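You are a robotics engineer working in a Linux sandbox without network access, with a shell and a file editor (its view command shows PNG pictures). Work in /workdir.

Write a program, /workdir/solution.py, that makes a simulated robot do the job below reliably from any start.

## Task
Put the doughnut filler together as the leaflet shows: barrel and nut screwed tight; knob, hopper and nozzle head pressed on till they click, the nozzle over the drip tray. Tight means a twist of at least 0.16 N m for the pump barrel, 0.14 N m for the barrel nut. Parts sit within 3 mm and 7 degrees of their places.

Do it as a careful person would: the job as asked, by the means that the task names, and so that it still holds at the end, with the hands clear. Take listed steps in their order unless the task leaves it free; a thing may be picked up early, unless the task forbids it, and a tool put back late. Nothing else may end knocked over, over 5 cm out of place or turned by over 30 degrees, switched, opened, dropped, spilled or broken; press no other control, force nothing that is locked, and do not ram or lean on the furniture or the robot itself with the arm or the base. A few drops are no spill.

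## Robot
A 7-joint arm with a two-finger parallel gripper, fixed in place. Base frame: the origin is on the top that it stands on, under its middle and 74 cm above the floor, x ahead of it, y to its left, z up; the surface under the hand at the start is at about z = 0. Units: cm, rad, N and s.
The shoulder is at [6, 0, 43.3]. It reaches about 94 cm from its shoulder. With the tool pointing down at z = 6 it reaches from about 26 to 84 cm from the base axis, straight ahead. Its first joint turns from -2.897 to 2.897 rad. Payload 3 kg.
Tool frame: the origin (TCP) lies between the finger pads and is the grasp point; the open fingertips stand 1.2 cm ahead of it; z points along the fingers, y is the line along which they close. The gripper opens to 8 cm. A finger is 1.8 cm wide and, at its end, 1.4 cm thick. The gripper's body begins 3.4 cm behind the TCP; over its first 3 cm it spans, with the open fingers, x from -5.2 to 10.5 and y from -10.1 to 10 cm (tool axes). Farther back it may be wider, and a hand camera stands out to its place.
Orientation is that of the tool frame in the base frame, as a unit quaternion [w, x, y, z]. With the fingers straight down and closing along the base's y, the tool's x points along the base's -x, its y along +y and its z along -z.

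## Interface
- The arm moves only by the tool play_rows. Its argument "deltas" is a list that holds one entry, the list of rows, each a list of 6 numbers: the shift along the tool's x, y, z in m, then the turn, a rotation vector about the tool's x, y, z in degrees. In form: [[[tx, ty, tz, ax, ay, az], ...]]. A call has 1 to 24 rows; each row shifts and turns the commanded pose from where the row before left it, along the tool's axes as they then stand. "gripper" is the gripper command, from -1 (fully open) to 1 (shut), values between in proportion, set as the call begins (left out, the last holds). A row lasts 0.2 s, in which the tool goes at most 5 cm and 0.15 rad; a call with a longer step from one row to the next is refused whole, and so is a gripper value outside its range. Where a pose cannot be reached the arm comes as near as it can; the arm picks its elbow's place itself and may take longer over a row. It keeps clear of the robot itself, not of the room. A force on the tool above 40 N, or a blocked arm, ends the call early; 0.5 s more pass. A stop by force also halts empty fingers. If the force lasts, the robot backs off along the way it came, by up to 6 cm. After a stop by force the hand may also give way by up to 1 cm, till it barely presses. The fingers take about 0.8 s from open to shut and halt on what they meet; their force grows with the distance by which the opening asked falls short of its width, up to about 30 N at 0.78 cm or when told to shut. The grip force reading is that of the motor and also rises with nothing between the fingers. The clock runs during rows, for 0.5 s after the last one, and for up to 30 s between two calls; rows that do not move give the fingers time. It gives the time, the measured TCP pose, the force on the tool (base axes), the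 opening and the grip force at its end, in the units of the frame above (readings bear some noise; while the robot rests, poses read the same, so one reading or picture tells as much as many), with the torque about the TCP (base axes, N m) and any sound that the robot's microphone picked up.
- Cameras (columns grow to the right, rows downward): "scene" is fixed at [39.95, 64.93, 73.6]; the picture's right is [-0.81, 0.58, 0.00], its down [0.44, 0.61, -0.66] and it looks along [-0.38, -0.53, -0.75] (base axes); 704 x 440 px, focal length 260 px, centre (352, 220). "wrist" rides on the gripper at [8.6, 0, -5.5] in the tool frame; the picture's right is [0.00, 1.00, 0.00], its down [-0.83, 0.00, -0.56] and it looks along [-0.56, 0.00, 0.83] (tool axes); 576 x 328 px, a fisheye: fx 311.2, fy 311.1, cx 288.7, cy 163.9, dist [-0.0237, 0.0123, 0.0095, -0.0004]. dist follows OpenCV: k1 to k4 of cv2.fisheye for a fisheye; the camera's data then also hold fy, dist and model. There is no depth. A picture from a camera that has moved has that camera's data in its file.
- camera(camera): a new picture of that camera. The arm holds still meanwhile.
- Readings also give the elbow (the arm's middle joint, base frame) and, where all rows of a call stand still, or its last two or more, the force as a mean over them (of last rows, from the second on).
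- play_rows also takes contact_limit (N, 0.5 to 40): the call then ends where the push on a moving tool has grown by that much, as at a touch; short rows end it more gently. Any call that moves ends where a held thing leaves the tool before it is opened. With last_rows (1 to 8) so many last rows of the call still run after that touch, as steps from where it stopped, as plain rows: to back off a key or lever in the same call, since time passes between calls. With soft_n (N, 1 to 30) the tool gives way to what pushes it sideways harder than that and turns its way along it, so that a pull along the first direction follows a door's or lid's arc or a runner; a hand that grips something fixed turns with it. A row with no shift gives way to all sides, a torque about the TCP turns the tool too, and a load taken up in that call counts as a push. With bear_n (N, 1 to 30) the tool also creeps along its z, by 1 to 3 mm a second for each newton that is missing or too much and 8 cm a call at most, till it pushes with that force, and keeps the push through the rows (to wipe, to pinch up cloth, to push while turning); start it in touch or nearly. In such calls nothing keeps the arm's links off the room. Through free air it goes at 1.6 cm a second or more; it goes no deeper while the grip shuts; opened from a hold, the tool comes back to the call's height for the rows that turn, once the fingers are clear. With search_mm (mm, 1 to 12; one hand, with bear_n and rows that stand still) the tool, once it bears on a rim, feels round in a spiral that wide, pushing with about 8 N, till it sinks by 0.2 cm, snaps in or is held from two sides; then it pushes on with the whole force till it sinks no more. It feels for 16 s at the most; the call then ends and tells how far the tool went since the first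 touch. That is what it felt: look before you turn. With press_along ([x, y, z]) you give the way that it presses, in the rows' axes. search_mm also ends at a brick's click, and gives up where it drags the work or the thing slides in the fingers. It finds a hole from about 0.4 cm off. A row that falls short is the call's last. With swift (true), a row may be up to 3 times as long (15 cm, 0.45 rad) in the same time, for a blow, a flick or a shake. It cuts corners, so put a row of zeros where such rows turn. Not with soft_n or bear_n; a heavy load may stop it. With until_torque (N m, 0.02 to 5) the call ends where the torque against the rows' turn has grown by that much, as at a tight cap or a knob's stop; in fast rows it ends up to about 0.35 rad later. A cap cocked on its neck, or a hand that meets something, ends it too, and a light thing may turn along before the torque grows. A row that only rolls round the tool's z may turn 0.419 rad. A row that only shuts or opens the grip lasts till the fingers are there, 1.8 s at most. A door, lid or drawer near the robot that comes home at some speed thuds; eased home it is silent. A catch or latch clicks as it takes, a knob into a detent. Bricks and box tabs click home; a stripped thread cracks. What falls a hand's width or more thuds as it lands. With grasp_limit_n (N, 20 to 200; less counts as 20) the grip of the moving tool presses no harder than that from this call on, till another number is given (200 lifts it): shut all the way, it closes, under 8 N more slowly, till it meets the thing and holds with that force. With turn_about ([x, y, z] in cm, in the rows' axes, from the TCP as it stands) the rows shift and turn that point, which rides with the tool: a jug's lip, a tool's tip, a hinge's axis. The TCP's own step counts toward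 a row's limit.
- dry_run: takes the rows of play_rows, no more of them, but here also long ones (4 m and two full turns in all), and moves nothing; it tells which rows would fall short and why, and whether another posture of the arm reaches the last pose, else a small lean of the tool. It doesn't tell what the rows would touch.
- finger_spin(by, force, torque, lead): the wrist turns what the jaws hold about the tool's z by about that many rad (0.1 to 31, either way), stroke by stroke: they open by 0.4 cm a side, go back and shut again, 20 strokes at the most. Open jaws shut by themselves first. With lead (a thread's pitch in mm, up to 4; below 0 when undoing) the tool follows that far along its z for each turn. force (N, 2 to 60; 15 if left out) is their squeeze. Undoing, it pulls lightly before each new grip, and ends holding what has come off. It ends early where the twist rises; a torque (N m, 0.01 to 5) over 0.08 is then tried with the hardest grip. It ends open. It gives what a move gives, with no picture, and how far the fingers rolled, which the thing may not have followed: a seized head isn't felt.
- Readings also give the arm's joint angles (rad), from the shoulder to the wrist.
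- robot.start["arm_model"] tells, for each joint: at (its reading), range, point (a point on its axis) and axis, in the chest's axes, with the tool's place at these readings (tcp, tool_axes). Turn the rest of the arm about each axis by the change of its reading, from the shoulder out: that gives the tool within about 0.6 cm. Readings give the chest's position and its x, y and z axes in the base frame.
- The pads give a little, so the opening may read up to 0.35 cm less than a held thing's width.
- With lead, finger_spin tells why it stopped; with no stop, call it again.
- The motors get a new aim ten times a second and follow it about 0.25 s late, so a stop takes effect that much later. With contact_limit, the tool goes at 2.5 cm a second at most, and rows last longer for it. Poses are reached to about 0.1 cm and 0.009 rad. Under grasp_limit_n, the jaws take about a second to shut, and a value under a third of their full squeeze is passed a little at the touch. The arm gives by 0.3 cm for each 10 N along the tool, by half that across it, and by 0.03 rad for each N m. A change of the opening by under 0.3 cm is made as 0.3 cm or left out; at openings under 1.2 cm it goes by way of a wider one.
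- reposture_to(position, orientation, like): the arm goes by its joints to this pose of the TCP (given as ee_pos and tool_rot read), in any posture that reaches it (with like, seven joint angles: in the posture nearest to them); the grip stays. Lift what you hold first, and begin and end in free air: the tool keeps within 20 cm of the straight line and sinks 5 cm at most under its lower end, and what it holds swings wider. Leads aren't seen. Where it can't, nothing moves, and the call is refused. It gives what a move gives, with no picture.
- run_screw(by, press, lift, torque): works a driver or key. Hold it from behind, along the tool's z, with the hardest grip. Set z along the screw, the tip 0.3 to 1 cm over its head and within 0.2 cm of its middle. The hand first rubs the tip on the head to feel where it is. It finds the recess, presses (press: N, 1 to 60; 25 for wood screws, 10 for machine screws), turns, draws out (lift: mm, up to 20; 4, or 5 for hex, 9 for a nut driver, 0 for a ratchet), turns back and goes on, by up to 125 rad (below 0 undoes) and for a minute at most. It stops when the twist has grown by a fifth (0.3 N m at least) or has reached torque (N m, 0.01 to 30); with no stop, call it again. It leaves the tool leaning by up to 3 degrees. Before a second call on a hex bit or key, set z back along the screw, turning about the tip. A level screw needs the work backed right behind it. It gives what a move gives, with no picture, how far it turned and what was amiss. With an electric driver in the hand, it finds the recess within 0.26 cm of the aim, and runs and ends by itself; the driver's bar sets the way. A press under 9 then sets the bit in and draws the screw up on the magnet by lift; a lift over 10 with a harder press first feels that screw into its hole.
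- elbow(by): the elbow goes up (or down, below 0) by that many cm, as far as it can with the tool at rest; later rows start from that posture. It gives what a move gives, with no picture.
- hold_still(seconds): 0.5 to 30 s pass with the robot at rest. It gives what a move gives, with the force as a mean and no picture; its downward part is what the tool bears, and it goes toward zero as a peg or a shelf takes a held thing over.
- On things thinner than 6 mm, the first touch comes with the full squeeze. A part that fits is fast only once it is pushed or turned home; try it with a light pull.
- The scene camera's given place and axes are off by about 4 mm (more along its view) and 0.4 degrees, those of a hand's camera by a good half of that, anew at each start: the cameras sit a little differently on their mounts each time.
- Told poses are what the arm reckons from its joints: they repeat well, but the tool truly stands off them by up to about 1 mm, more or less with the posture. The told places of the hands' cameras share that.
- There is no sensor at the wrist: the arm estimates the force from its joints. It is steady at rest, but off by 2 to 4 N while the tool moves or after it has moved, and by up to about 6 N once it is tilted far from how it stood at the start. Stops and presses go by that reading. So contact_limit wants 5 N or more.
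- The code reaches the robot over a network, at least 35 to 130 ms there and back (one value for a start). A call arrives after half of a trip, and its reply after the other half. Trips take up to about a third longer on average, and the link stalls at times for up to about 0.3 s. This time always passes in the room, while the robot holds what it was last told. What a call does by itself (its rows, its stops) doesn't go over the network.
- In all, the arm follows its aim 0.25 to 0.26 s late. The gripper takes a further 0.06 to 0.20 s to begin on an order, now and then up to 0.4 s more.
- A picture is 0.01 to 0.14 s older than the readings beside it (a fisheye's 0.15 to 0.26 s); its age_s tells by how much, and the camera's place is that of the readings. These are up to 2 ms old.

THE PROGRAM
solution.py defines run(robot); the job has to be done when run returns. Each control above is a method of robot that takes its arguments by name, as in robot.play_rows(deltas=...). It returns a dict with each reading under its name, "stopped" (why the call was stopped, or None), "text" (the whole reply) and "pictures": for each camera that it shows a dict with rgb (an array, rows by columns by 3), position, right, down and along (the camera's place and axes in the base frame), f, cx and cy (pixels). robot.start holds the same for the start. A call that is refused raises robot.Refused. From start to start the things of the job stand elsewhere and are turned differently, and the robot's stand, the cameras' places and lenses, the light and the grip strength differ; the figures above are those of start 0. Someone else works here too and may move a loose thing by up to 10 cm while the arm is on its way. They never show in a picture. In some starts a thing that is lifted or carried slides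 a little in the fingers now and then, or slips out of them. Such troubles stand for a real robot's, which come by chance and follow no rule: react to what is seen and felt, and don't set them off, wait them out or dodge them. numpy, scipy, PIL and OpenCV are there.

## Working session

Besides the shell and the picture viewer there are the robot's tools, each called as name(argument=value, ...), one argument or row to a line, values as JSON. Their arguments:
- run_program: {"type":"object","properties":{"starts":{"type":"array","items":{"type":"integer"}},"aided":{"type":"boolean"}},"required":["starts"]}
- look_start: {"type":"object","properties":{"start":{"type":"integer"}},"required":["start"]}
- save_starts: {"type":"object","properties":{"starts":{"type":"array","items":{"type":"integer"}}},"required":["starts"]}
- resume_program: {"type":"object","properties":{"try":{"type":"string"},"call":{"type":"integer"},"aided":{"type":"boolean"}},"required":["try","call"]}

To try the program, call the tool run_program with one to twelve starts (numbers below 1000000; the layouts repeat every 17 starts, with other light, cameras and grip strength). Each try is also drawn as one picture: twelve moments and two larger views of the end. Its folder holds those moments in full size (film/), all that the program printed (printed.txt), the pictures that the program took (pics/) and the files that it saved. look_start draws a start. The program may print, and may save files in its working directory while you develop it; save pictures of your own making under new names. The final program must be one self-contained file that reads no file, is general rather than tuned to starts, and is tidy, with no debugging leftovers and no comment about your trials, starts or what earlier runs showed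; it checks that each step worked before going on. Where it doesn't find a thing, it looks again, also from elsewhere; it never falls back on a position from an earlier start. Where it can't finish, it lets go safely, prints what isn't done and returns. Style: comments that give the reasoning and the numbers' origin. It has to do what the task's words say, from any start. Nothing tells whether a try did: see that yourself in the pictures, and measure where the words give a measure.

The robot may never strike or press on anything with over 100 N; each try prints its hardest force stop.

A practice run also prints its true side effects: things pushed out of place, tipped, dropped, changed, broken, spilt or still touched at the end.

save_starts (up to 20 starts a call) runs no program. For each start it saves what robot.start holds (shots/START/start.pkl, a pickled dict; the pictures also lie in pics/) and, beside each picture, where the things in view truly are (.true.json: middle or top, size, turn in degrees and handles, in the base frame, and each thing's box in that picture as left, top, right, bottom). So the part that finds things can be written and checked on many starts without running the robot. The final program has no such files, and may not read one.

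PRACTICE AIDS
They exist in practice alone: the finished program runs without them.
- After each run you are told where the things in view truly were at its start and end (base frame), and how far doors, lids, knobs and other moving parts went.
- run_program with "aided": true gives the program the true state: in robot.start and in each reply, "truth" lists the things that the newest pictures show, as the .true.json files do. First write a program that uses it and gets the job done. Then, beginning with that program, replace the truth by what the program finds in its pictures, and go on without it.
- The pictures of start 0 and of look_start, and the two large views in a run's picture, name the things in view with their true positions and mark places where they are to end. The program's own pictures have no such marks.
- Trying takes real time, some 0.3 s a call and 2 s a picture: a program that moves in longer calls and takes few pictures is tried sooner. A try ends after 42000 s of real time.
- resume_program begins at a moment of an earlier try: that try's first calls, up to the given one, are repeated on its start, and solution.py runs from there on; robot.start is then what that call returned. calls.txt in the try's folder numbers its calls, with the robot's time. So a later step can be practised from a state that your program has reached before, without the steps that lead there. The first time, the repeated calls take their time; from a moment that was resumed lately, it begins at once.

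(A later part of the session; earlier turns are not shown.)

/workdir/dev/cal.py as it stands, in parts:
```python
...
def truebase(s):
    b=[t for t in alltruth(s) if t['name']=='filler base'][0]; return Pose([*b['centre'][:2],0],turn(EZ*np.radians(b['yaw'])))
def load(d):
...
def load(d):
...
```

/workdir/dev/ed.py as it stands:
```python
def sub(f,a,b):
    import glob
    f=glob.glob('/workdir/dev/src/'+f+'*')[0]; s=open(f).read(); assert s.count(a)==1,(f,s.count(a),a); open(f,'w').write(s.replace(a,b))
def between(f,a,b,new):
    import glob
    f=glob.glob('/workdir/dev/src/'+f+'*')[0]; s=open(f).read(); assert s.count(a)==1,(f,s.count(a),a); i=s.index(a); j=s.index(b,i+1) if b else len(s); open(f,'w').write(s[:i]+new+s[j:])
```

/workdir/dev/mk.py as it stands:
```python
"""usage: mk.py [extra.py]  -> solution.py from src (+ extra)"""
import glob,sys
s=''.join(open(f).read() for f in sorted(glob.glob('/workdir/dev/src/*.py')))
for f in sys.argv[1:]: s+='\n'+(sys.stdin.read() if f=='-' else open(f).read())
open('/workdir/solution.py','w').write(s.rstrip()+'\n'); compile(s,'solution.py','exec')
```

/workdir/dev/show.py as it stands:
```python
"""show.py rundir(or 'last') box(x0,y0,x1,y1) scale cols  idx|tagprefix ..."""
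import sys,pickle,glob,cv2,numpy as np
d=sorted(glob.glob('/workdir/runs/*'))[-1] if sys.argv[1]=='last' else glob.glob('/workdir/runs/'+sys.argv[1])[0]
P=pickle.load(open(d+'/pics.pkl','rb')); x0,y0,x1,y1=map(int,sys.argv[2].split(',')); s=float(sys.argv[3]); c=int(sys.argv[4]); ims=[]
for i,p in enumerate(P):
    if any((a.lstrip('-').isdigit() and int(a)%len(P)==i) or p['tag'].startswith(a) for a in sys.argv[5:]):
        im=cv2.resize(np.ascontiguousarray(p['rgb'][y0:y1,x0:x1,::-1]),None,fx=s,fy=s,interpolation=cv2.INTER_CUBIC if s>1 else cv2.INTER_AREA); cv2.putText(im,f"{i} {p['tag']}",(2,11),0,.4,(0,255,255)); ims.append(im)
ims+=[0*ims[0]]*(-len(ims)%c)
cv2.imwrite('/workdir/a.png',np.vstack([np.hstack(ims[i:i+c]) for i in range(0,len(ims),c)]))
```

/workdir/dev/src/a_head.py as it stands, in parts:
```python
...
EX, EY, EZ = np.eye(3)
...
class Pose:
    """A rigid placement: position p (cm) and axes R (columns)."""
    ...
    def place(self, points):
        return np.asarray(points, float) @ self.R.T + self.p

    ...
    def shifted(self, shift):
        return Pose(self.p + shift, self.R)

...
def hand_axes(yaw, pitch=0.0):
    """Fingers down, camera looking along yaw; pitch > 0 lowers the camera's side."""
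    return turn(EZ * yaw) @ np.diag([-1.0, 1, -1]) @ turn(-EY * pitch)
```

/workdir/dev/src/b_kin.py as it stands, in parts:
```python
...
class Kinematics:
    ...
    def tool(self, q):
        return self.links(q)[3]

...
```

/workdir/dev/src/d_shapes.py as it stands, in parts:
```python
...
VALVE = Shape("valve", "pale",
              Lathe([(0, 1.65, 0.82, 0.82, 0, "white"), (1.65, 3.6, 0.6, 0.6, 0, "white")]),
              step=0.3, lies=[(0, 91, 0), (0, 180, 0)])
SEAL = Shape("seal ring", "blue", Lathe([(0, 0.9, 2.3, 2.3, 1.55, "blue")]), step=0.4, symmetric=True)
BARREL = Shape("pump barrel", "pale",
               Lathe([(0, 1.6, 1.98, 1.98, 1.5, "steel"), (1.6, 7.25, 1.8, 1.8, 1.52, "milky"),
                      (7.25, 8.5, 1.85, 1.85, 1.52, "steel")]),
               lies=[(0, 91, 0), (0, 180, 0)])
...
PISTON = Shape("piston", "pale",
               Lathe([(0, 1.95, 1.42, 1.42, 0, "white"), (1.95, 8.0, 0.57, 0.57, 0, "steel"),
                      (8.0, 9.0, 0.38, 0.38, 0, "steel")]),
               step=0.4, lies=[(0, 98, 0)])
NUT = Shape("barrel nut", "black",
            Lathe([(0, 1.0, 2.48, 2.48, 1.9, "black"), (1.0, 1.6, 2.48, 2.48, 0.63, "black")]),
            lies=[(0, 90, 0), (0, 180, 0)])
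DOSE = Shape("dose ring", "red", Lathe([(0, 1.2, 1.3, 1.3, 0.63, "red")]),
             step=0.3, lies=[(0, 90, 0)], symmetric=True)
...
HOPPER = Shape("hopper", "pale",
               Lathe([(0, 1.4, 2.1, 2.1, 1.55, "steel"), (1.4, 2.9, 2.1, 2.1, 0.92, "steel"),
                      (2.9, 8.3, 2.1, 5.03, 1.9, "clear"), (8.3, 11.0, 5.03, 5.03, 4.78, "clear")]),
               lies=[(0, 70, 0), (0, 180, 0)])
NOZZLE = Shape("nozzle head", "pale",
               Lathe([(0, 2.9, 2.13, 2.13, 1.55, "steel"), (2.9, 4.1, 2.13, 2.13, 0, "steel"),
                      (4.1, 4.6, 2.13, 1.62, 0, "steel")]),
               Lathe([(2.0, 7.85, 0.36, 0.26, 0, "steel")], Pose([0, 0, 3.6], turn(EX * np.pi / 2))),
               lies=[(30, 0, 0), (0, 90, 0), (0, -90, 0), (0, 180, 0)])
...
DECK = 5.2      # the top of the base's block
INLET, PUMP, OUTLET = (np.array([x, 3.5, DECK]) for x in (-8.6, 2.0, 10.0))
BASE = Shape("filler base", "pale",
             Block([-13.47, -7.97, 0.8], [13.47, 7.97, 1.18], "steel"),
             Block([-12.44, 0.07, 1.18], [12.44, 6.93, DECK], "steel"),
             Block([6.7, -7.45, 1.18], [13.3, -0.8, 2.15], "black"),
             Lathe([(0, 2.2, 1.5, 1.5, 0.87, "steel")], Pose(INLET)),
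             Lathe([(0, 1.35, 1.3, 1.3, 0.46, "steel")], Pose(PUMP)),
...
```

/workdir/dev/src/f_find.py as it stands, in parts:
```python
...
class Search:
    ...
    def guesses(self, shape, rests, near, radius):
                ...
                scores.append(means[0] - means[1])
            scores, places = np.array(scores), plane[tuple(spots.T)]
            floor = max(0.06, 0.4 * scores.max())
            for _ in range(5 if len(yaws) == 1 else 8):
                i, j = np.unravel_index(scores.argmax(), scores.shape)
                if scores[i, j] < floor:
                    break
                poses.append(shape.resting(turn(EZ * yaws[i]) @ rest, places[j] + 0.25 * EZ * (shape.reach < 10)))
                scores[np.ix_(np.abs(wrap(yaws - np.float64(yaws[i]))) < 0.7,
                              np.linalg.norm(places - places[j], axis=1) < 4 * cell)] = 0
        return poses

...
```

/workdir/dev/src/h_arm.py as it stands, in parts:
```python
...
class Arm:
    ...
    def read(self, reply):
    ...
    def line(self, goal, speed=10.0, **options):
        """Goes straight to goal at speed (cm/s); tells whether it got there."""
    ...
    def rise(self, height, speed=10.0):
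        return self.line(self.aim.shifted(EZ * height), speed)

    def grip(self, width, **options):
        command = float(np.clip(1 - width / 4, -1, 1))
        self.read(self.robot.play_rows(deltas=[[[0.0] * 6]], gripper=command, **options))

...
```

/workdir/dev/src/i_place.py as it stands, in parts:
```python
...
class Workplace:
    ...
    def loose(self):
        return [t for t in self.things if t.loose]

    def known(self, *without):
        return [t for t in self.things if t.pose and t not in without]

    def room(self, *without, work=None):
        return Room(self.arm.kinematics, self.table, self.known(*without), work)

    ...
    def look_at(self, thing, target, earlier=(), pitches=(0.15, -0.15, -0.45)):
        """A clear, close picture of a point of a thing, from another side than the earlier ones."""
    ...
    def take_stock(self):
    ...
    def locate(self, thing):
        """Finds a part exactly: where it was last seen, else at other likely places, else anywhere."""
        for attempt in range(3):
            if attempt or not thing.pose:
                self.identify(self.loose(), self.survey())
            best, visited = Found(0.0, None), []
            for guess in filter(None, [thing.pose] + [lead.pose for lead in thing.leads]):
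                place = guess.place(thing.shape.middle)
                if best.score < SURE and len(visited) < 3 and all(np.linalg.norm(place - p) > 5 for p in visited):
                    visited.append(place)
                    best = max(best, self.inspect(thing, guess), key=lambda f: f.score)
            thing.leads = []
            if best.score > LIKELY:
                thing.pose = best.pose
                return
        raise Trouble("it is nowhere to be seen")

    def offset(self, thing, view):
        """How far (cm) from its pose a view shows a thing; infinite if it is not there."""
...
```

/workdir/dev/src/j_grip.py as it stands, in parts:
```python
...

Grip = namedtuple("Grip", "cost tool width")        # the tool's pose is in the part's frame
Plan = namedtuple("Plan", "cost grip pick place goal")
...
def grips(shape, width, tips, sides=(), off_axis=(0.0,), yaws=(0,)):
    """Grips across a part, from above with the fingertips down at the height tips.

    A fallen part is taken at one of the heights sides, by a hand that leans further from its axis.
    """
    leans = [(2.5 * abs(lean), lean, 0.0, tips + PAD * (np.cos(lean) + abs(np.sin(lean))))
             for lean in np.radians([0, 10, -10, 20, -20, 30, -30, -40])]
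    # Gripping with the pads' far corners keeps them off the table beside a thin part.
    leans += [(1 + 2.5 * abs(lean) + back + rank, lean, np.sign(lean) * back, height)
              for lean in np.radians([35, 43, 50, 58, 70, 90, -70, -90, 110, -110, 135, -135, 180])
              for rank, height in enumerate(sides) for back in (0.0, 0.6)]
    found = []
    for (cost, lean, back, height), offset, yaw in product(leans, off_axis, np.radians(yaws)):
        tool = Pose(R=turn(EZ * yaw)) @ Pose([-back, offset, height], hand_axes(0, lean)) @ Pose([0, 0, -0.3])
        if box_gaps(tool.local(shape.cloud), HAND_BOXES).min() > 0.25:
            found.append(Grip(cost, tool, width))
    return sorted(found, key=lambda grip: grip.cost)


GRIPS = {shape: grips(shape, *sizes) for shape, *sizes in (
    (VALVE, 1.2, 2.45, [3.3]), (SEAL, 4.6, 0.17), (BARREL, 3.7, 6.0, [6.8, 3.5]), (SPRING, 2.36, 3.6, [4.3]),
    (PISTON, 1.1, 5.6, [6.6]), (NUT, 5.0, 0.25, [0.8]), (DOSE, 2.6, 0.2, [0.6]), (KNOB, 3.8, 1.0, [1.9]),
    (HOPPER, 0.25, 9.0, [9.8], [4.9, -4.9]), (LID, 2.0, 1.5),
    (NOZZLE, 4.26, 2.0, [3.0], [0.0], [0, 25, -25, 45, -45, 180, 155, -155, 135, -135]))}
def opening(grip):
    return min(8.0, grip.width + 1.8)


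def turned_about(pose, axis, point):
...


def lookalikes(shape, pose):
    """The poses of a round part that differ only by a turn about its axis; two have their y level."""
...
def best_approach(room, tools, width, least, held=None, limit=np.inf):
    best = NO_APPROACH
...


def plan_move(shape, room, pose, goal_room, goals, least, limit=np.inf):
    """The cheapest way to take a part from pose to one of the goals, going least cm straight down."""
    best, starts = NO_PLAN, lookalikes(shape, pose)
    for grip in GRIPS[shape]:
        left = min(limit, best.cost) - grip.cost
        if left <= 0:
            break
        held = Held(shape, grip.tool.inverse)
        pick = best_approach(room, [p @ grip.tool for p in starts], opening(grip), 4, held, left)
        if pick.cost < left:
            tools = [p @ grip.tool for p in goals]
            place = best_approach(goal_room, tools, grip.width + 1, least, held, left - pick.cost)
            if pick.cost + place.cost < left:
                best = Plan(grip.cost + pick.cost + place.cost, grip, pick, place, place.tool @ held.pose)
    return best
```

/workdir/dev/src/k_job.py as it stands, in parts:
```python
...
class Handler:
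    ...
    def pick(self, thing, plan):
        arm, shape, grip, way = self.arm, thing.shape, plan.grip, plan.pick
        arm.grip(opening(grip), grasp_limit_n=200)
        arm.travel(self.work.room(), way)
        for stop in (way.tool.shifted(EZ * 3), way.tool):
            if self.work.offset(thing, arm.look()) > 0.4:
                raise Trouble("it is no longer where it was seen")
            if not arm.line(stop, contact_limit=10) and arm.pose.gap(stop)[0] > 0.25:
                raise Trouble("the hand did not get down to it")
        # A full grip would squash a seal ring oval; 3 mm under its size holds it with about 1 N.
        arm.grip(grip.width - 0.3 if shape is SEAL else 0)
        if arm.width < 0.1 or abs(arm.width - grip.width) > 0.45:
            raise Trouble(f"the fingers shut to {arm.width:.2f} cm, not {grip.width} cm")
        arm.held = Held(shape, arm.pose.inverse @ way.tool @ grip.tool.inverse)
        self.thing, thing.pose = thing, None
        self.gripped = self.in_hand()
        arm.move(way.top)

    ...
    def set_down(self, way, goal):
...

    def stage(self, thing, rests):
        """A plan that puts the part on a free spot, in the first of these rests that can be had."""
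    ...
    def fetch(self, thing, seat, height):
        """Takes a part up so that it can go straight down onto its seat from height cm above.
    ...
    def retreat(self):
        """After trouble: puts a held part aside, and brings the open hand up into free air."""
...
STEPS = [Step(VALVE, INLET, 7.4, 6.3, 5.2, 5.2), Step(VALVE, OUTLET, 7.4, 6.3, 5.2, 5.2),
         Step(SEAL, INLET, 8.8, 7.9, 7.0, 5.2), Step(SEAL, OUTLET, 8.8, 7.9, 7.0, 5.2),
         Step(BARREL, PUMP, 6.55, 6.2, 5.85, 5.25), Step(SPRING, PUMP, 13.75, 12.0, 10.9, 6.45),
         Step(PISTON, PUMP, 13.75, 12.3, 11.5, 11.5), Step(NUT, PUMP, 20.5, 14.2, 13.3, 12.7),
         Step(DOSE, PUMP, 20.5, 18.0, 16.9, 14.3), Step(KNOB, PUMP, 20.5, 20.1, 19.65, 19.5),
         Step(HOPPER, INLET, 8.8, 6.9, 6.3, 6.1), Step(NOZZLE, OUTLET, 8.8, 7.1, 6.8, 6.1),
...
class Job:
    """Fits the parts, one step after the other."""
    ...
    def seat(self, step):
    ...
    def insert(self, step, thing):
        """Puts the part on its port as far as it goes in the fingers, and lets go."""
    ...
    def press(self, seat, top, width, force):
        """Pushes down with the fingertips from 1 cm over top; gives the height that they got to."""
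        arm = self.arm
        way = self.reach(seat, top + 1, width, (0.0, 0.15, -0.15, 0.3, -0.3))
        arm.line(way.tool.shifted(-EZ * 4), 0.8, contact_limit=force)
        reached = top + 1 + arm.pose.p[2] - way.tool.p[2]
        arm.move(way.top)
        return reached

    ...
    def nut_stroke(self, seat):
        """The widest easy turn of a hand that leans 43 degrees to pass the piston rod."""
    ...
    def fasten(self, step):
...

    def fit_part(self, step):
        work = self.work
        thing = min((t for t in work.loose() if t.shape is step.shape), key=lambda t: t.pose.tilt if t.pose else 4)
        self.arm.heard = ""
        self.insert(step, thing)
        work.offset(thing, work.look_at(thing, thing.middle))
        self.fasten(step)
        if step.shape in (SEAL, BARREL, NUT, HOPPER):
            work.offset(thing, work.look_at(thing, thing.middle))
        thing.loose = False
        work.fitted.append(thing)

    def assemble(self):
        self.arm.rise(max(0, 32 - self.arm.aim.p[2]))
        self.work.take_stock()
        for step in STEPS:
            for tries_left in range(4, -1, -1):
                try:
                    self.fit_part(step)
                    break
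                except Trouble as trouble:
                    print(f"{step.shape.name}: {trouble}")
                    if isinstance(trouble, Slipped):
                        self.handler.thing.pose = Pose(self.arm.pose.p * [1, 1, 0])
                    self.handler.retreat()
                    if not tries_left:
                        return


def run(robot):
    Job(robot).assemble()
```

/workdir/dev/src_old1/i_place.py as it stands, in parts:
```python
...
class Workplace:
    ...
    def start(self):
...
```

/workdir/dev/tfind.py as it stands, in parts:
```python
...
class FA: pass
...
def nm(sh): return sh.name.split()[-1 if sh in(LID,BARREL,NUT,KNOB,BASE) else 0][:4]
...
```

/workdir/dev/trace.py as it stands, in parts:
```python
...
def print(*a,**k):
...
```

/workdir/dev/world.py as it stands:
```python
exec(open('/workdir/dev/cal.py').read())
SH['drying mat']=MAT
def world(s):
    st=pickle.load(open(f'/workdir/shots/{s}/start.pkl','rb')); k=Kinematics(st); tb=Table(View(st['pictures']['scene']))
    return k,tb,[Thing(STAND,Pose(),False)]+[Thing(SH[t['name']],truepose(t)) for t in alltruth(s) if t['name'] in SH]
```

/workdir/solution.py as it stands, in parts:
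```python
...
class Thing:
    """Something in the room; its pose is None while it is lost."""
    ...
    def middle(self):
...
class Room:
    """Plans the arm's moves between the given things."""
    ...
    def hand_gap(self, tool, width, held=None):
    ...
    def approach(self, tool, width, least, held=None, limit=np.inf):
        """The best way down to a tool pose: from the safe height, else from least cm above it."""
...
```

```bash
cd /workdir && python3 - <<'E'
import sys; sys.path.insert(0,'dev')
from ed import *
sub('k_','''arm.line(way.tool.shifted(-EZ * 4), 0.8, contact_limit=force)''','''arm.line(way.tool.shifted(-EZ * 5), 0.8, contact_limit=force)''')
sub('k_','''abs(arm.width - grip.width) > 0.45:''','''abs(arm.width - grip.width) > (0.8 if shape is SEAL else 0.45):''')
between('k_','''    def fit_part''','''def run''','''    def fit_part(self, step):
        work, placed = self.work, False
        thing = min((t for t in work.loose() if t.shape is step.shape), key=lambda t: t.pose.tilt if t.pose else 4)
        for _ in range(4):
            try:
                if not placed:
                    self.arm.heard = ""
                    self.insert(step, thing)
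                    placed = True
                work.offset(thing, work.look_at(thing, thing.middle))
                self.fasten(step)
                if step.shape in (SEAL, BARREL, NUT, HOPPER):
                    work.offset(thing, work.look_at(thing, thing.middle))
                thing.loose = False
                work.fitted.append(thing)
                return True
            except Trouble as trouble:
                print(f"{step.shape.name}: {trouble}")
                if isinstance(trouble, Slipped):
                    thing.pose = Pose(self.arm.pose.p * [1, 1, 0])
                self.handler.retreat()
                if "nowhere" in str(trouble): return False

    def assemble(self):
        self.arm.rise(max(0, 32 - self.arm.aim.p[2]))
        self.work.take_stock()
        for step in STEPS:
            if not self.fit_part(step): return


''')
sub('i_','for attempt in range(3):','for attempt in range(2):')
E
python3 dev/mk.py dev/dbg.py dev/trace.py
```

```text
(no output)
```

run_program(
  starts=[3,0,4],
  aided=true,
)

```text
start 3: the program ran to its end; ended at 868 s after 412 calls; force stops 0; side effects: none; picture: runs/020_start3/film.png
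truly, at the start (base frame, cm): filler base middle [38.2, 3.6, 3.7], turned -54.0 degrees; valve middle [42.0, 18.7, 1.8], turned -143.0 degrees; seal ring middle [8.4, 38.8, 0.8], turned 121.0 degrees; valve middle [72.2, -25.8, 1.8], turned 176.0 degrees; seal ring middle [39.2, 33.1, 0.5], turned 56.0 degrees; hopper lid middle [76.8, -16.5, 2.2], turned -154.0 degrees; spring middle [47.9, 21.0, 2.6], turned -156.0 degrees; piston middle [29.7, -13.7, 4.5], turned 114.0 degrees; dose ring middle [52.9, -24.0, 1.0], turned -67.0 degrees; hopper middle [50.5, 36.5, 5.5], turned -36.0 degrees; nozzle head middle [21.1, 34.7, 2.8], turned -146.0 degrees; pump barrel middle [62.2, -16.5, 2.5], turned 40.0 degrees; barrel nut middle [54.2, -13.0, 1.3], turned -21.0 degrees; pump knob middle [24.1, 46.8, 1.5], turned 36.0 degrees; drying mat middle [62.6, -13.8, 0.3], turned -45.0 degrees
truly, at the end (base frame, cm): filler base middle [38.2, 3.6, 3.7], turned -54.0 degrees; valve middle [46.8, -2.3, 7.0], turned -79.0 degrees; seal ring middle [8.4, 38.8, 0.8], turned 125.0 degrees; valve middle [35.9, 12.8, 7.0], turned -73.0 degrees; seal ring middle [35.9, 12.7, 5.7], turned -163.0 degrees; hopper lid middle [76.8, -16.5, 2.2], turned -154.0 degrees; spring middle [42.3, 4.3, 9.0], turned -67.0 degrees; piston middle [42.2, 4.2, 16.0], turned -109.0 degrees; dose ring middle [52.9, -24.0, 1.0], turned -67.0 degrees; hopper middle [50.5, 36.5, 5.5], turned -36.0 degrees; nozzle head middle [21.1, 34.7, 2.8], turned -146.0 degrees; pump barrel middle [42.1, 4.2, 9.5], turned -126.0 degrees; barrel nut middle [38.0, -28.1, 0.8], turned -180.0 degrees; pump knob middle [24.1, 46.8, 1.5], turned 36.0 degrees; drying mat middle [62.6, -13.8, 0.3], turned -45.0 degrees

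start 0: the program ran to its end; ended at 1005 s after 499 calls; force stops 2, the hardest at 47 N; side effects: none; picture: runs/020_start0/film.png
truly, at the start (base frame, cm): filler base middle [29.6, 12.7, 3.7], turned -89.0 degrees; valve middle [44.1, 26.5, 1.8], turned -100.0 degrees; seal ring middle [35.6, 40.0, 1.0], turned 20.0 degrees; valve middle [43.8, 0.7, 1.8], turned 179.0 degrees; seal ring middle [19.8, 51.6, 1.0], turned -80.0 degrees; hopper lid middle [33.6, -19.9, 2.2], turned -157.0 degrees; spring middle [16.1, -27.4, 2.6], turned 137.0 degrees; piston middle [23.7, -26.2, 5.0], turned 27.0 degrees; dose ring middle [16.4, 9.0, 0.6], turned -38.0 degrees; hopper middle [34.2, 56.0, 6.0], turned -93.0 degrees; nozzle head middle [43.1, 14.7, 2.3], turned 166.0 degrees; pump barrel middle [46.7, -9.8, 2.4], turned -22.0 degrees; barrel nut middle [32.3, -37.9, 0.8], turned -85.0 degrees; pump knob middle [50.6, 17.0, 1.5], turned -158.0 degrees; leaflet middle [61.4, -14.0, 13.3], turned -90.0 degrees; drying mat middle [34.5, -19.0, 0.3], turned -90.0 degrees
truly, at the end (base frame, cm): filler base middle [29.6, 12.7, 3.7], turned -89.0 degrees; valve middle [33.1, 21.5, 7.0], turned -84.0 degrees; seal ring middle [33.1, 21.6, 5.7], turned 140.0 degrees; seal ring middle [33.3, 2.9, 5.7], turned -50.0 degrees; hopper lid middle [33.6, -19.9, 2.2], turned -157.0 degrees; spring middle [33.3, 11.0, 9.0], turned -98.0 degrees; piston middle [33.2, 10.9, 16.0], turned 124.0 degrees; dose ring middle [16.4, 9.0, 0.6], turned -38.0 degrees; hopper middle [34.2, 56.0, 6.0], turned -93.0 degrees; nozzle head middle [43.1, 14.7, 2.3], turned 166.0 degrees; pump barrel middle [33.2, 10.9, 9.5], turned 16.0 degrees; barrel nut middle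 [33.2, 10.9, 13.5], turned -3.0 degrees; pump knob middle [50.6, 17.0, 1.5], turned -158.0 degrees; drying mat middle [34.5, -19.0, 0.3], turned -90.0 degrees; drying mat middle [30.5, 45.3, 0.3], turned -80.0 degrees

start 4: the program ran to its end; ended at 500 s after 299 calls; force stops 0; side effects: none; picture: runs/020_start4/film.png
truly, at the start (base frame, cm): filler base middle [34.0, 9.1, 3.7], turned -41.0 degrees; valve middle [13.7, 51.7, 0.8], turned 46.0 degrees; seal ring middle [9.9, 25.5, 1.0], turned -45.0 degrees; valve middle [58.6, -4.6, 2.3], turned -163.0 degrees; seal ring middle [-2.9, 38.6, 0.5], turned 132.0 degrees; hopper lid middle [73.3, -12.4, 2.2], turned -156.0 degrees; spring middle [50.6, 16.9, 2.6], turned 22.0 degrees; piston middle [64.4, -7.4, 5.0], turned -162.0 degrees; dose ring middle [28.8, -17.7, 0.6], turned 10.0 degrees; hopper middle [25.2, 37.3, 6.0], turned -51.0 degrees; nozzle head middle [40.4, 23.5, 2.3], turned 59.0 degrees; pump barrel middle [54.7, 0.2, 2.5], turned 32.0 degrees; barrel nut middle [34.9, -26.3, 0.8], turned -86.0 degrees; pump knob middle [17.0, 43.3, 2.0], turned -170.0 degrees; drying mat middle [59.0, -10.3, 0.3], turned -45.0 degrees; leaflet middle [74.5, 12.3, 13.3], turned -45.0 degrees
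truly, at the end (base frame, cm): filler base middle [34.0, 9.1, 3.7], turned -41.0 degrees; valve middle [43.7, 5.3, 7.0], turned 30.0 degrees; seal ring middle [-31.2, 31.9, 2.3], turned -178.0 degrees; valve middle [29.6, 17.5, 7.0], turned 67.0 degrees; seal ring middle [29.7, 17.6, 5.7], turned 60.0 degrees; hopper lid middle [73.3, -12.4, 2.2], turned -156.0 degrees; spring middle [50.6, 16.9, 2.6], turned 22.0 degrees; piston middle [64.4, -7.4, 5.0], turned -162.0 degrees; dose ring middle [28.8, -17.7, 0.6], turned 10.0 degrees; hopper middle [25.2, 37.3, 6.0], turned -51.0 degrees; nozzle head middle [40.4, 23.5, 2.3], turned 59.0 degrees; pump barrel middle [55.6, -0.9, 2.5], turned -50.0 degrees; barrel nut middle [34.9, -26.3, 0.8], turned -86.0 degrees; pump knob middle [17.0, 43.3, 2.0], turned -170.0 degrees; drying mat middle [59.0, -10.3, 0.3], turned -45.0 degrees
```

```bash
cd /workdir; for d in runs/020*; do echo $d; grep -A12 CRASH $d/log.txt;  grep -E '^!!|END|feel|press|stroke' $d/log.txt | cut -c1-200; done
```

```text
runs/020_start0
  feel 103 t174.7 p[33.15, 3.03, 8.82] F[0.5, -1.0, -0.1] Mz0.09 w1.07/30 stopped in row 5: it sank and bears again, or is held from two sides {'the tool went since the first touch': [-0.12, 0.15, 0.0
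  press 138 6.16 
  press 172 6.13 
  feel 311 t625.0 p[33.05, 11.25, 16.95] F[3.1, 0.0, 0.9] Mz-0.1 w4.91/30 stopped in row 5: it sank and bears again, or is held from two sides {'the tool went since the first touch': [-0.25, 0.3, 0.0]
  feel 313 t634.9 p[33.03, 11.24, 16.95] F[1.2, 1.5, 4.2] Mz-0.1 w4.91/30 stopped in row 5: it sank and bears again, or is held from two sides {'the tool went since the first touch': [-0.07, -0.02, 0.
!! 314 barrel nut: it stuck 2.0 cm too high
  feel 346 t705.2 p[33.11, 10.95, 16.88] F[2.3, -0.3, 2.4] Mz0.01 w4.81/28 stopped in row 5: it sank and bears again, or is held from two sides {'the tool went since the first touch': [-0.2, 0.04, -0.
  feel 348 t719.6 p[33.29, 11.0, 15.77] F[1.9, 1.5, 0.8] Mz0.0 w4.81/28 stopped in row 5: it sank and bears again, or is held from two sides {'the tool went since the first touch': [0.1, 0.06, -1.09]}
  stroke 354 24 0.3
!! 447 dose ring: there is no way to take hold of it
!! 464 dose ring: there is no way to take hold of it
!! 478 dose ring: there is no way to take hold of it
!! 495 dose ring: there is no way to take hold of it
END 8 497 1005.3
runs/020_start3
  press 127 6.14 
  press 159 5.26 
  feel 295 t578.7 p[41.78, 4.05, 17.19] F[2.1, -1.2, 1.3] Mz-0.25 w4.79/29 stopped in row 5: it sank and bears again, or is held from two sides {'the tool went since the first touch': [-0.48, -0.11, 0
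  feel 297 t586.4 p[42.36, 4.21, 17.14] F[-2.9, -0.9, 4.0] Mz-0.3 w4.79/29 stopped in row 5: it sank and bears again, or is held from two sides {'the tool went since the first touch': [0.53, 0.22, -0.
!! 298 barrel nut: it stuck 2.4 cm too high
  feel 330 t659.7 p[42.32, 4.61, 17.19] F[-5.4, -4.1, 5.4] Mz-0.25 w4.94/30  {'the tool went since the first touch': [0.11, 0.49, 0.09]}
  feel 332 t677.7 p[42.08, 4.5, 17.16] F[-2.9, -2.2, 9.9] Mz-0.23 w4.94/30  {'the tool went since the first touch': [-0.31, -0.07, -0.02]}
!! 333 barrel nut: it stuck 2.4 cm too high
  feel 365 t747.0 p[42.52, 3.89, 17.19] F[-2.7, 3.1, 6.4] Mz-0.18 w4.92/30  {'the tool went since the first touch': [0.26, -0.26, 0.07]}
  feel 367 t765.2 p[42.54, 3.93, 17.2] F[-6.7, 8.8, 6.0] Mz-0.08 w4.92/30  {'the tool went since the first touch': [0.04, 0.07, 0.02]}
!! 368 barrel nut: it stuck 2.5 cm too high
  feel 400 t831.7 p[41.6, 4.3, 17.2] F[4.8, -7.5, 7.8] Mz-0.25 w4.8/28  {'the tool went since the first touch': [-0.59, 0.13, 0.09]}
  feel 402 t849.8 p[41.81, 4.23, 17.16] F[-2.1, -2.9, 7.1] Mz-0.16 w4.8/28  {'the tool went since the first touch': [0.12, -0.11, -0.03]}
!! 403 barrel nut: it stuck 2.4 cm too high
END 7 412 867.9
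runs/020_start4
  press 226 6.13 thud
!! 291 seal ring: the seal ring cannot be looked at from anywhere
!! 293 seal ring: the seal ring cannot be looked at from anywhere
!! 295 seal ring: the seal ring cannot be looked at from anywhere
!! 297 seal ring: the seal ring cannot be looked at from anywhere
END 3 299 499.6
```

```bash
cd /workdir && f(){ sed -e 's/  */ /g; s/\[ /[/g; s/ \]/]/g' runs/$1/log.txt | grep -v feel | sed -n "$2" | cut -c1-130; }; f 020_start4 '4,$p' | grep -v off; echo; f 020_start3 '/press 127/,/== .* pump barrel/p;/== .* barrel nut/,/!! 298/p'
```

```text
 insp 53 22 pump knob 0.40 [17.12 43.39 1.95] err[0.12 0.09 -0.05] tilt0/0
 insp 60 25 pump knob 0.17 [59.75 5.37 -0.22] err[42.75 -37.93 -2.22] tilt19/0
 insp 72 28 pump knob 0.15 [16.74 17.29 1.35] err[-0.26 -26.01 -0.65] tilt5/0
== 72 valve 135.5
 insp 80 31 valve 0.88 [58.64 -4.67 2.3] err[0.04 -0.07 0.] tilt0/0
 hand 34 err[0.04 -0.06 0.] tilt0/0
 pick 89 lean20 cost 0.9 0.4 0.2 w1.09 to [29.77 17.53 5.2]
 hand 35 err[0.13 -0.01 0.48] tilt0/0
 rel 95 [29.76 17.5 5.73] [-2.2, -1.8, -1.4] 
== 99 valve 183.0
 insp 106 39 valve 0.81 [13.72 51.8 0.83] err[0.02 0.1 0.03] tilt89/90
 hand 42 err[0.02 0.1 0.03] tilt89/90
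 pick 116 lean58 cost 4.1 0.3 0.4 w1.07 to [43.69 5.19 5.2]
 hand 43 err[0.1 -0.07 0.06] tilt0/1
 rel 122 [43.69 5.17 5.35] [-1.5, -0.5, 2.2] 
== 126 seal ring 229.4
 insp 133 47 seal ring 0.97 [9.92 25.53 0.95] err[0.02 0.03 -0.05] tilt0/0
 hand 50 err[0.02 0.03 -0.05] tilt0/0
 pick 144 lean40 cost 1.7 6.9 0.8 w4.3 to [54. -18. 0.5]
 hand 51 err[56.93 -56.58 2.47] tilt0/0
 rel 151 [53.96 -17.99 0.37] [-1.5, 0.8, 2.4] thud
 insp 160 54 seal ring 0.00 [53.07 -18.92 1.37] err[55.97 -57.52 0.87] tilt7/0
ident [(' lid', 87), ('pper', 75), ('rrel', 57), ('ring', 78), ('ring', None), ('ring', 86), ('head', 54), ('ston', 69), (' nut', 
 insp 200 71 seal ring 0.85 [-2.88 38.71 0.45] err[0.02 0.11 -0.05] tilt0/0
 hand 74 err[0.02 0.11 -0.05] tilt0/0
 pick 210 lean20 cost 0.9 0.1 0.1 w4.3 to [29.77 17.53 7.]
 hand 75 err[0.09 0.01 0.01] tilt0/0
 rel 216 [29.88 17.58 6.75] [-1.0, -2.0, 3.8] thud
 press 226 6.13 thud
== 228 seal ring 397.7
ident [(' lid', 86), ('pper', 76), ('rrel', 56), ('ring', None), ('ring', 88), ('head', 55), ('ston', 69), (' nut', 78), ('knob', 
ident [(' lid', 88), ('pper', 75), ('rrel', 56), ('ring', 2), ('ring', 86), ('head', 53), ('ston', 69), (' nut', 73), ('knob', 29)
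!! 291 seal ring: the seal ring cannot be looked at from anywhere
!! 293 seal ring: the seal ring cannot be looked at from anywhere
!! 295 seal ring: the seal ring cannot be looked at from anywhere
!! 297 seal ring: the seal ring cannot be looked at from anywhere
END 3 299 499.6

 press 127 6.14 
 off 46 seal ring 0.03 err[0.04 0.02 -0.05] tilt0/0
== 129 seal ring 220.3
 insp 135 49 seal ring 0.88 [8.41 38.88 0.84] err[0.01 0.08 0.04] tilt8/8
 off 50 seal ring 0.06 err[0.01 0.08 0.04] tilt8/8
 off 51 seal ring 0.02 err[0.01 0.08 0.04] tilt8/8
 hand 52 err[-0.09 0.08 0.04] tilt8/8
 pick 144 lean0 cost 0.0 0.0 0.0 w4.26 to [46.85 -2.34 7.]
 hand 53 err[10.99 -15.06 4.76] tilt0/0
 rel 149 [46.85 -2.33 6.55] [2.8, -0.2, 0.4] 
 off 54 seal ring 0.77 err[10.95 -15.04 -0.05] tilt0/0
 press 159 5.26 
 off 55 seal ring inf err[10.95 -15.04 -0.05] tilt0/0
== 161 pump barrel 274.7
== 271 barrel nut 534.8
 insp 278 90 barrel nut 0.55 [54.19 -13.04 1.3] err[-0.01 -0.04 0.] tilt0/0
 off 91 barrel nut 0.05 err[-0.01 -0.04 0.] tilt0/0
 off 92 barrel nut 0.06 err[-0.01 -0.04 0.] tilt0/0
 hand 93 err[-0.01 -0.05 0.] tilt0/0
 pick 287 lean0 cost 0.0 0.0 0.4 w4.82 to [42.16 4.14 13.3]
 hand 94 err[0.01 0.03 0.56] tilt0/0
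!! 298 barrel nut: it stuck 2.4 cm too high
```

```bash
cd /workdir && ./al 020_start4 141 149; ./al 020_start3 141 146; grep -n "force on the tool\|blocked" runs/020_start0/all.txt | grep -v "row's line" | cut -c1-200; rm -f a.png; python3 dev/show.py 020_start4 100,0,476,328 0.62 4 49 50 33 34; cp a.png b.png; python3 dev/show.py 020_start3 100,0,476,328 0.62 4 51 52 93 94; python3 -c "
import cv2,numpy as np; cv2.imwrite('a.png',np.vstack([cv2.imread('b.png'),cv2.imread('a.png')]))"
```

```text
141 {'cl': 10} t257.7 p[9.92,25.75,2.16] F[-1.2,0.7,1.9] Mz0.27 w6.38/0  
142 {'gripper': -0.07499999999999996} t258.7 p[9.92,25.75,2.17] F[-1.1,0.8,2.3] Mz0.26 w4.34/1  
143 camera 50 
144  t260.8 p[9.89,25.68,14.15] F[-2.4,0.7,-1.6] Mz-0.01 w4.3/0  
145 repost  t262.4 p[9.86,25.66,19.21] F[-0.2,1.1,-1.3] Mz-0.04 w4.32/0  
146 repost  t264.8 p[40.14,20.96,17.65] F[-1.2,-0.6,-0.8] Mz0.28 w4.29/0  {'heard': 'thud'}
147 repost  t267.0 p[54.17,-18.1,14.15] F[-0.7,0.2,-0.1] Mz0.32 w4.29/0  
148  t268.8 p[54.22,-18.09,4.19] F[-0.4,0.1,0.2] Mz0.25 w4.29/0  
149 camera 51 
141 {'cl': 10} t240.3 p[8.31,39.01,1.77] F[-0.4,1.3,1.2] Mz-0.32 w6.43/0  
142 {'gripper': -0.07499999999999996} t242.0 p[8.33,38.98,1.74] F[-0.1,1.7,-0.1] Mz-0.41 w4.34/0  
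143 camera 52 
144  t244.1 p[8.33,38.9,14.22] F[-0.1,0.5,-1.9] Mz-0.31 w4.26/0  
145 repost  t247.8 p[46.89,-2.3,13.89] F[-1.0,0.9,0.2] Mz-0.15 w4.26/0  
146  t248.9 p[46.9,-2.36,11.37] F[0.7,0.9,-0.6] Mz-0.19 w4.26/0  
139:137 play_r {'contact_limit': 25} t233.1 p[33.05, 21.46, 7.36] F[0.8, 0.3, 1.2] Mz-0.12 w3.38/0 stopped in row 8: the force on the tool passed its limit at 47 N (the readings are from after the sto
173:171 play_r {'contact_limit': 25} t296.5 p[33.27, 2.84, 7.33] F[0.6, -0.3, 2.5] Mz-0.1 w3.43/0 stopped in row 7: the force on the tool passed its limit at 41 N (the readings are from after the stop
```

View /workdir/a.png

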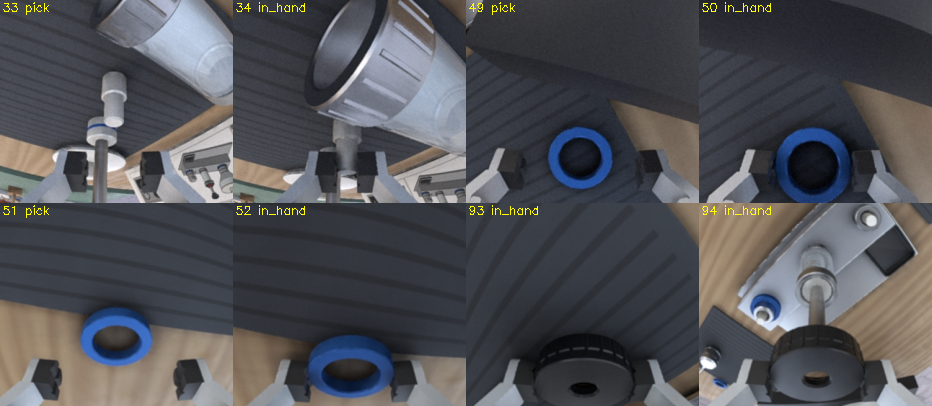

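```bash
cd /workdir && python3 - <<'E'
import sys; sys.path.insert(0,'dev')
from ed import *
sub('j_','''Grip = namedtuple("Grip", "cost tool width")        #''','''Grip = namedtuple("Grip", "cost tool width lean")       #''')
sub('j_','Grip(cost, tool, width)','Grip(cost, tool, width, lean)')
sub('j_','''        if left <= 0:
            break
''','''        if left <= 0:
            break
        if shape is NUT and goals[0].p[2] > DECK and not -0.8 < grip.lean < -0.65:
            continue    # in any other grip the palm would land on the piston rod
''')
E
cat > dev/tplan.py <<'E'
exec(open('/workdir/dev/tfind.py').read().split("if __name__")[0])
def fake(s):
    k,tb,things=world(s); st=pickle.load(open(f'/workdir/shots/{s}/start.pkl','rb')); r=FA(); r.start=st; J=Job(r); W=J.work
    for t in things[1:]:
        x=[x for x in W.things if x.shape is t.shape and not x.pose][0]; x.pose=t.pose
        if t.shape is BASE: x.pose=truebase(s)
        elif x.loose: x.pose=x.pose.shifted(EZ*max(0,-x.pose.place(x.shape.cloud)[:,2].min()))
    W.locate=lambda t:None; J.out=[]
    def pick(t,p): J.handler.thing=t; J.out.append(f"{nm(t.shape)}{'' if p.goal.p[2]>5 else '>S' if p.goal.tilt<.1 else '>L'} {np.degrees(p.grip.lean):.0f}/{p.pick.cost:.0f}/{p.place.cost:.0f}") if p.cost>3 or p.goal.p[2]<5 else 0
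    def sd(w,g): J.handler.thing.pose=g
    J.handler.pick=pick; J.handler.set_down=sd; return J
if __name__=='__main__':
  for s in map(int,sys.argv[1:]):
    J=fake(s); W=J.work; t0=time.time()
    if hasattr(J,'make_way'): J.make_way(); J.out.append('//')
    for step in STEPS:
        t=min([t for t in W.loose() if t.shape is step.shape],key=lambda t:t.pose.tilt if t.pose else 4)
        try:
            if t.pose: J.handler.fetch(t,J.seat(step).shifted(EZ*(step.lowest-step.seat)),step.clear+1.2-step.lowest)
        except Trouble as e: J.out.append(nm(t.shape)+' FAIL '+str(e)[:9])
        t.pose=J.seat(step); t.loose=False; W.fitted.append(t)
        if step.shape is NUT:
            try: w,p=J.nut_stroke(t.pose); J.out.append(f'str{len(p)}/{w.cost:.0f}')
            except Trouble: J.out.append('NOSTROKE')
    print(s,f'{time.time()-t0:.0f}s',', '.join(J.out),flush=True)
E
cat > tp <<'E'
export OMP_NUM_THREADS=1 OPENBLAS_NUM_THREADS=1; (python3 dev/tplan.py 0 2 4 6 8 10 12 14 16 & python3 dev/tplan.py 1 3 5 7 9 11 13 15; wait) 2>&1 | sort -n
E
bash tp
```

```text
0 24s barr 58/1/1, str24/0, dose FAIL there is , nozz>S 20/1/0
1 7s barr>S 43/1/0, str25/0, knob>S 20/3/0
2 20s barr>L 90/1/0, barr>S -70/0/0, str25/0, knob>S 0/2/0, nozz>S -40/1/0
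3 7s barr>S 43/1/0, str25/0
4 14s valv 58/0/0, seal>S -40/6/1, barr 58/0/0, str25/0
5 28s valv FAIL there is , seal FAIL there is , seal FAIL there is , barr 58/1/4, spri 30/0/3, pist 30/1/3, nut FAIL there is , NOSTROKE, dose FAIL there is , knob FAIL there is , hopp FAIL there is , nozz FAIL there is , lid FAIL there is 
6 10s valv FAIL there is , seal FAIL there is , seal FAIL there is , barr -70/2/2, str24/0, hopp FAIL there is , nozz 10/1/2
7 28s valv FAIL there is , seal>S -40/1/1, barr FAIL there is , pist FAIL there is , nut FAIL there is , str15/0, dose FAIL there is , nozz>L 0/0/0, nozz>L 0/0/0, nozz>L 0/0/0, nozz>L 0/0/0, nozz>L 0/0/0, nozz FAIL it could , lid FAIL there is 
8 16s seal>S -40/6/1, barr>S 43/1/0, str25/0
9 5s seal FAIL there is , barr>S 43/1/0, str25/0
10 15s barr>L -110/0/0, barr>S -70/1/0, str25/0, knob 50/1/0
11 16s barr>S -70/1/0, str25/0
12 15s valv FAIL there is , valv FAIL there is , barr FAIL there is , spri FAIL there is , pist FAIL there is , nut FAIL there is , str21/0, dose>S 20/4/0, nozz 0/0/4, lid FAIL there is 
13 9s barr>S 43/1/0, pist>S 10/3/0, str25/0
14 11s valv>S -40/5/1, barr FAIL there is , str25/0, nozz>S 20/2/0
15 21s barr>S 43/1/0, spri 58/0/0, str23/0
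16 28s valv FAIL there is , seal 30/2/0, seal FAIL there is , barr FAIL there is , spri>S 20/3/0, pist FAIL there is , nut FAIL there is , str15/0, dose FAIL there is , knob>S -40/7/0, hopp>S -40/1/0, nozz>L 0/0/0, nozz>L 0/0/0, nozz>L 0/0/0, nozz>L 0/0/0, nozz>L 0/0/0, nozz FAIL it could , lid FAIL there is 
```

```bash
cd /workdir && cat > /tmp/t.py <<'E'
exec(open('/workdir/dev/tplan.py').read().split("if __name__=='__main__':\n  for s in map")[0])
for s in (0,5,6,7,9,12,14,16):
    J=fake(s); W=J.work; R=W.room()
    o=[]
    for port in (INLET,PUMP,OUTLET):
        p=W.base.pose.place(port); r=W.room(work=p); T=turned_about(Pose(p+EZ*4,hand_axes(0.)),EZ,p)
        o.append((p[:2].round(),round(W.table.room(p)),round(max(r.hand_gap(t,2.2) for t in T),1),round(min(r.approach(t,2.2,3).cost for t in T),1)))
    print(s,(W.table.half*2).round(),[t.shape.name for t in W.things if not t.pose],*o)
E
python3 /tmp/t.py | sed 's/np.float64//g; s/array//g'
```

```text
0 [128.  83.] [] (([33., 21.]), 39, (3.0), (0.3)) (([33., 11.]), 39, (3.0), (1.0)) (([33.,  3.]), 39, (3.0), (1.0))
5 [ 57. 116.] ['drying mat'] (([35., 28.]), -3, (-5.7), inf) (([36., 18.]), 1, (-1.2), inf) (([36., 10.]), 4, (2.1), (1.2))
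6 [63. 93.] ['leaflet', 'drying mat', 'drying mat'] (([ 48., -12.]), 21, (3.0), (0.0)) (([40., -5.]), 22, (3.0), (0.3)) (([34.,  0.]), 17, (3.0), (1.1))
7 [ 64. 105.] ['leaflet'] (([43.,  7.]), 11, (3.0), (0.0)) (([51., -0.]), 7, (3.0), (0.4)) (([56., -6.]), 4, (1.7), (1.6))
9 [ 84. 131.] ['leaflet', 'drying mat'] (([29., 36.]), 37, (3.0), (0.0)) (([39., 36.]), 36, (3.0), (0.0)) (([47., 36.]), 36, (3.0), (0.0))
12 [ 62. 106.] ['leaflet'] (([24., 26.]), 16, (3.0), (0.6)) (([32., 19.]), 8, (3.0), (0.6)) (([38., 13.]), 3, (2.2), (2.7))
14 [ 86. 132.] ['drying mat'] (([18., 32.]), 37, (3.0), (0.3)) (([26., 24.]), 37, (3.0), (0.7)) (([31., 19.]), 37, (3.0), (0.7))
16 [ 57. 103.] ['drying mat'] (([31., 18.]), 14, (3.0), (0.7)) (([38., 10.]), 7, (3.0), (0.4)) (([43.,  4.]), 1, (-0.4), inf)
```

```bash
cd /workdir && python3 - <<'E'
import sys; sys.path.insert(0,'dev')
from ed import *
s=open('dev/tplan.py').read()
s=s.replace("    W.locate=lambda","    if W.table.half.min()<40: W.table.half=W.table.half+24\n    W.locate=lambda")
open('dev/tplan.py','w').write(s)
sub('k_','''    def fit_part(''','''    def make_way(self):
        """Puts aside the parts that the growing filler would shut in."""
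        work, handler = self.work, self.handler
        filler = [Thing(step.shape, self.seat(step)) for step in STEPS]
        for thing in work.known():
            if thing.loose:
                before = filler[:[step.shape for step in STEPS].index(thing.shape)]
                later = pick_cost(thing, Room(self.arm.kinematics, work.table, work.known(thing) + before))
                if later > 5 and pick_cost(thing, work.room(thing)) < later - 2:
                    work.locate(thing)
                    plan = handler.stage(thing, thing.shape.rests)
                    if plan.grip:
                        handler.pick(thing, plan)
                        handler.set_down(plan.place, plan.goal)

    def fit_part(''')
sub('j_','''def plan_move''','''def pick_cost(thing, room):
    """How hard it is to take hold of a part at all."""
    least, starts = np.inf, lookalikes(thing.shape, thing.pose)
    for grip in GRIPS[thing.shape]:
        if grip.cost < least:
            way = best_approach(room, [p @ grip.tool for p in starts], opening(grip), 4, limit=least - grip.cost)
            least = min(least, grip.cost + way.cost)
    return least


def plan_move''')
E
bash tp
```

```text
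0 15s //, barr 58/1/1, str24/0, dose FAIL there is , nozz>S 20/1/0
1 8s //, barr>S 43/1/0, str25/0, knob>S 20/3/0
2 14s //, barr>L 90/1/0, barr>S -70/0/0, str25/0, knob>S 0/2/0, nozz>S -40/1/0
3 7s //, barr>S 43/1/0, str25/0
4 13s //, valv 58/0/0, seal>S -40/6/1, barr 58/0/0, str25/0
5 13s //, seal FAIL there is , barr 58/1/0, str25/0, dose FAIL there is , nozz FAIL there is 
6 10s //, valv -70/1/0, seal FAIL there is , seal FAIL there is , barr>S -70/0/0, str24/0
7 7s //, barr>S -70/1/0, pist FAIL there is , str25/0
8 14s //, seal>S -40/6/1, barr>S 43/1/0, str25/0
9 7s //, seal FAIL there is , barr>S 43/1/0, str25/0
10 13s //, barr>L -110/0/0, barr>S -70/1/0, str25/0, knob 50/1/0
11 15s //, barr>S -70/1/0, str25/0
12 13s //, valv FAIL there is , valv FAIL there is , barr>L 90/4/0, barr>S 50/3/1, pist FAIL there is , nut FAIL there is , str24/0
13 8s //, barr>S 43/1/0, pist>S 10/3/0, str25/0
14 12s //, valv>S -40/5/1, barr FAIL there is , str25/0, nozz>S 20/2/0
15 12s //, barr>S 43/1/0, spri 58/0/0, str23/0
16 8s //, valv FAIL there is , seal 30/2/0, seal FAIL there is , barr>S 43/1/0, pist FAIL there is , str24/0
```

```bash
cd /workdir && cat > /tmp/t.py <<'E'
exec(open('/workdir/dev/tplan.py').read().split("if __name__=='__main__':\n  for s in map")[0])
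for s,shs in ((0,[DOSE]),(5,[SEAL,DOSE,NOZZLE]),(6,[SEAL]),(7,[PISTON]),(9,[SEAL]),(12,[VALVE,PISTON,NUT]),(14,[BARREL]),(16,[VALVE,SEAL,PISTON])):
    J=fake(s); W=J.work
    for t in W.loose():
        if t.shape in shs and t.pose:
            c=pick_cost(t,W.room(t))
            if c>5: print(s,nm(t.shape),t.middle.round(1),round(np.degrees(t.pose.tilt)),'edge',round(W.table.room(t.middle)),round(c,1))
E
python3 /tmp/t.py
```

```text
0 dose [16.4  9.   0.6] 0 edge 27 inf
5 seal [52.  47.8  0.5] 0 edge -4 inf
5 dose [17.5 14.2  0.6] 0 edge 43 inf
5 nozz [54.4 37.6  2.3] 0 edge -1 inf
6 seal [17.  11.3  1. ] 0 edge 22 inf
6 seal [ 6.3 28.4  0.5] 0 edge 2 inf
7 pist [ 55.2 -39.9   4.5] 0 edge -3 inf
9 seal [-6.5 30.3  1. ] 13 edge 18 inf
12 pist [ 33.5 -16.3   1.1] 98 edge -3 inf
12 nut [ 60.9 -21.8   0.8] 0 edge -7 inf
12 valv [22.9 35.6  0.8] 90 edge 49 inf
12 valv [ 29.5 -19.8   1.8] 0 edge -6 inf
14 barr [18.1 -9.8  2. ] 91 edge 19 inf
16 seal [-4.7 24.9  0.5] 0 edge 40 inf
16 pist [ 47.2 -33.8   4.5] 0 edge -12 inf
16 valv [42.8 -4.7  0.8] 90 edge 16 inf
```

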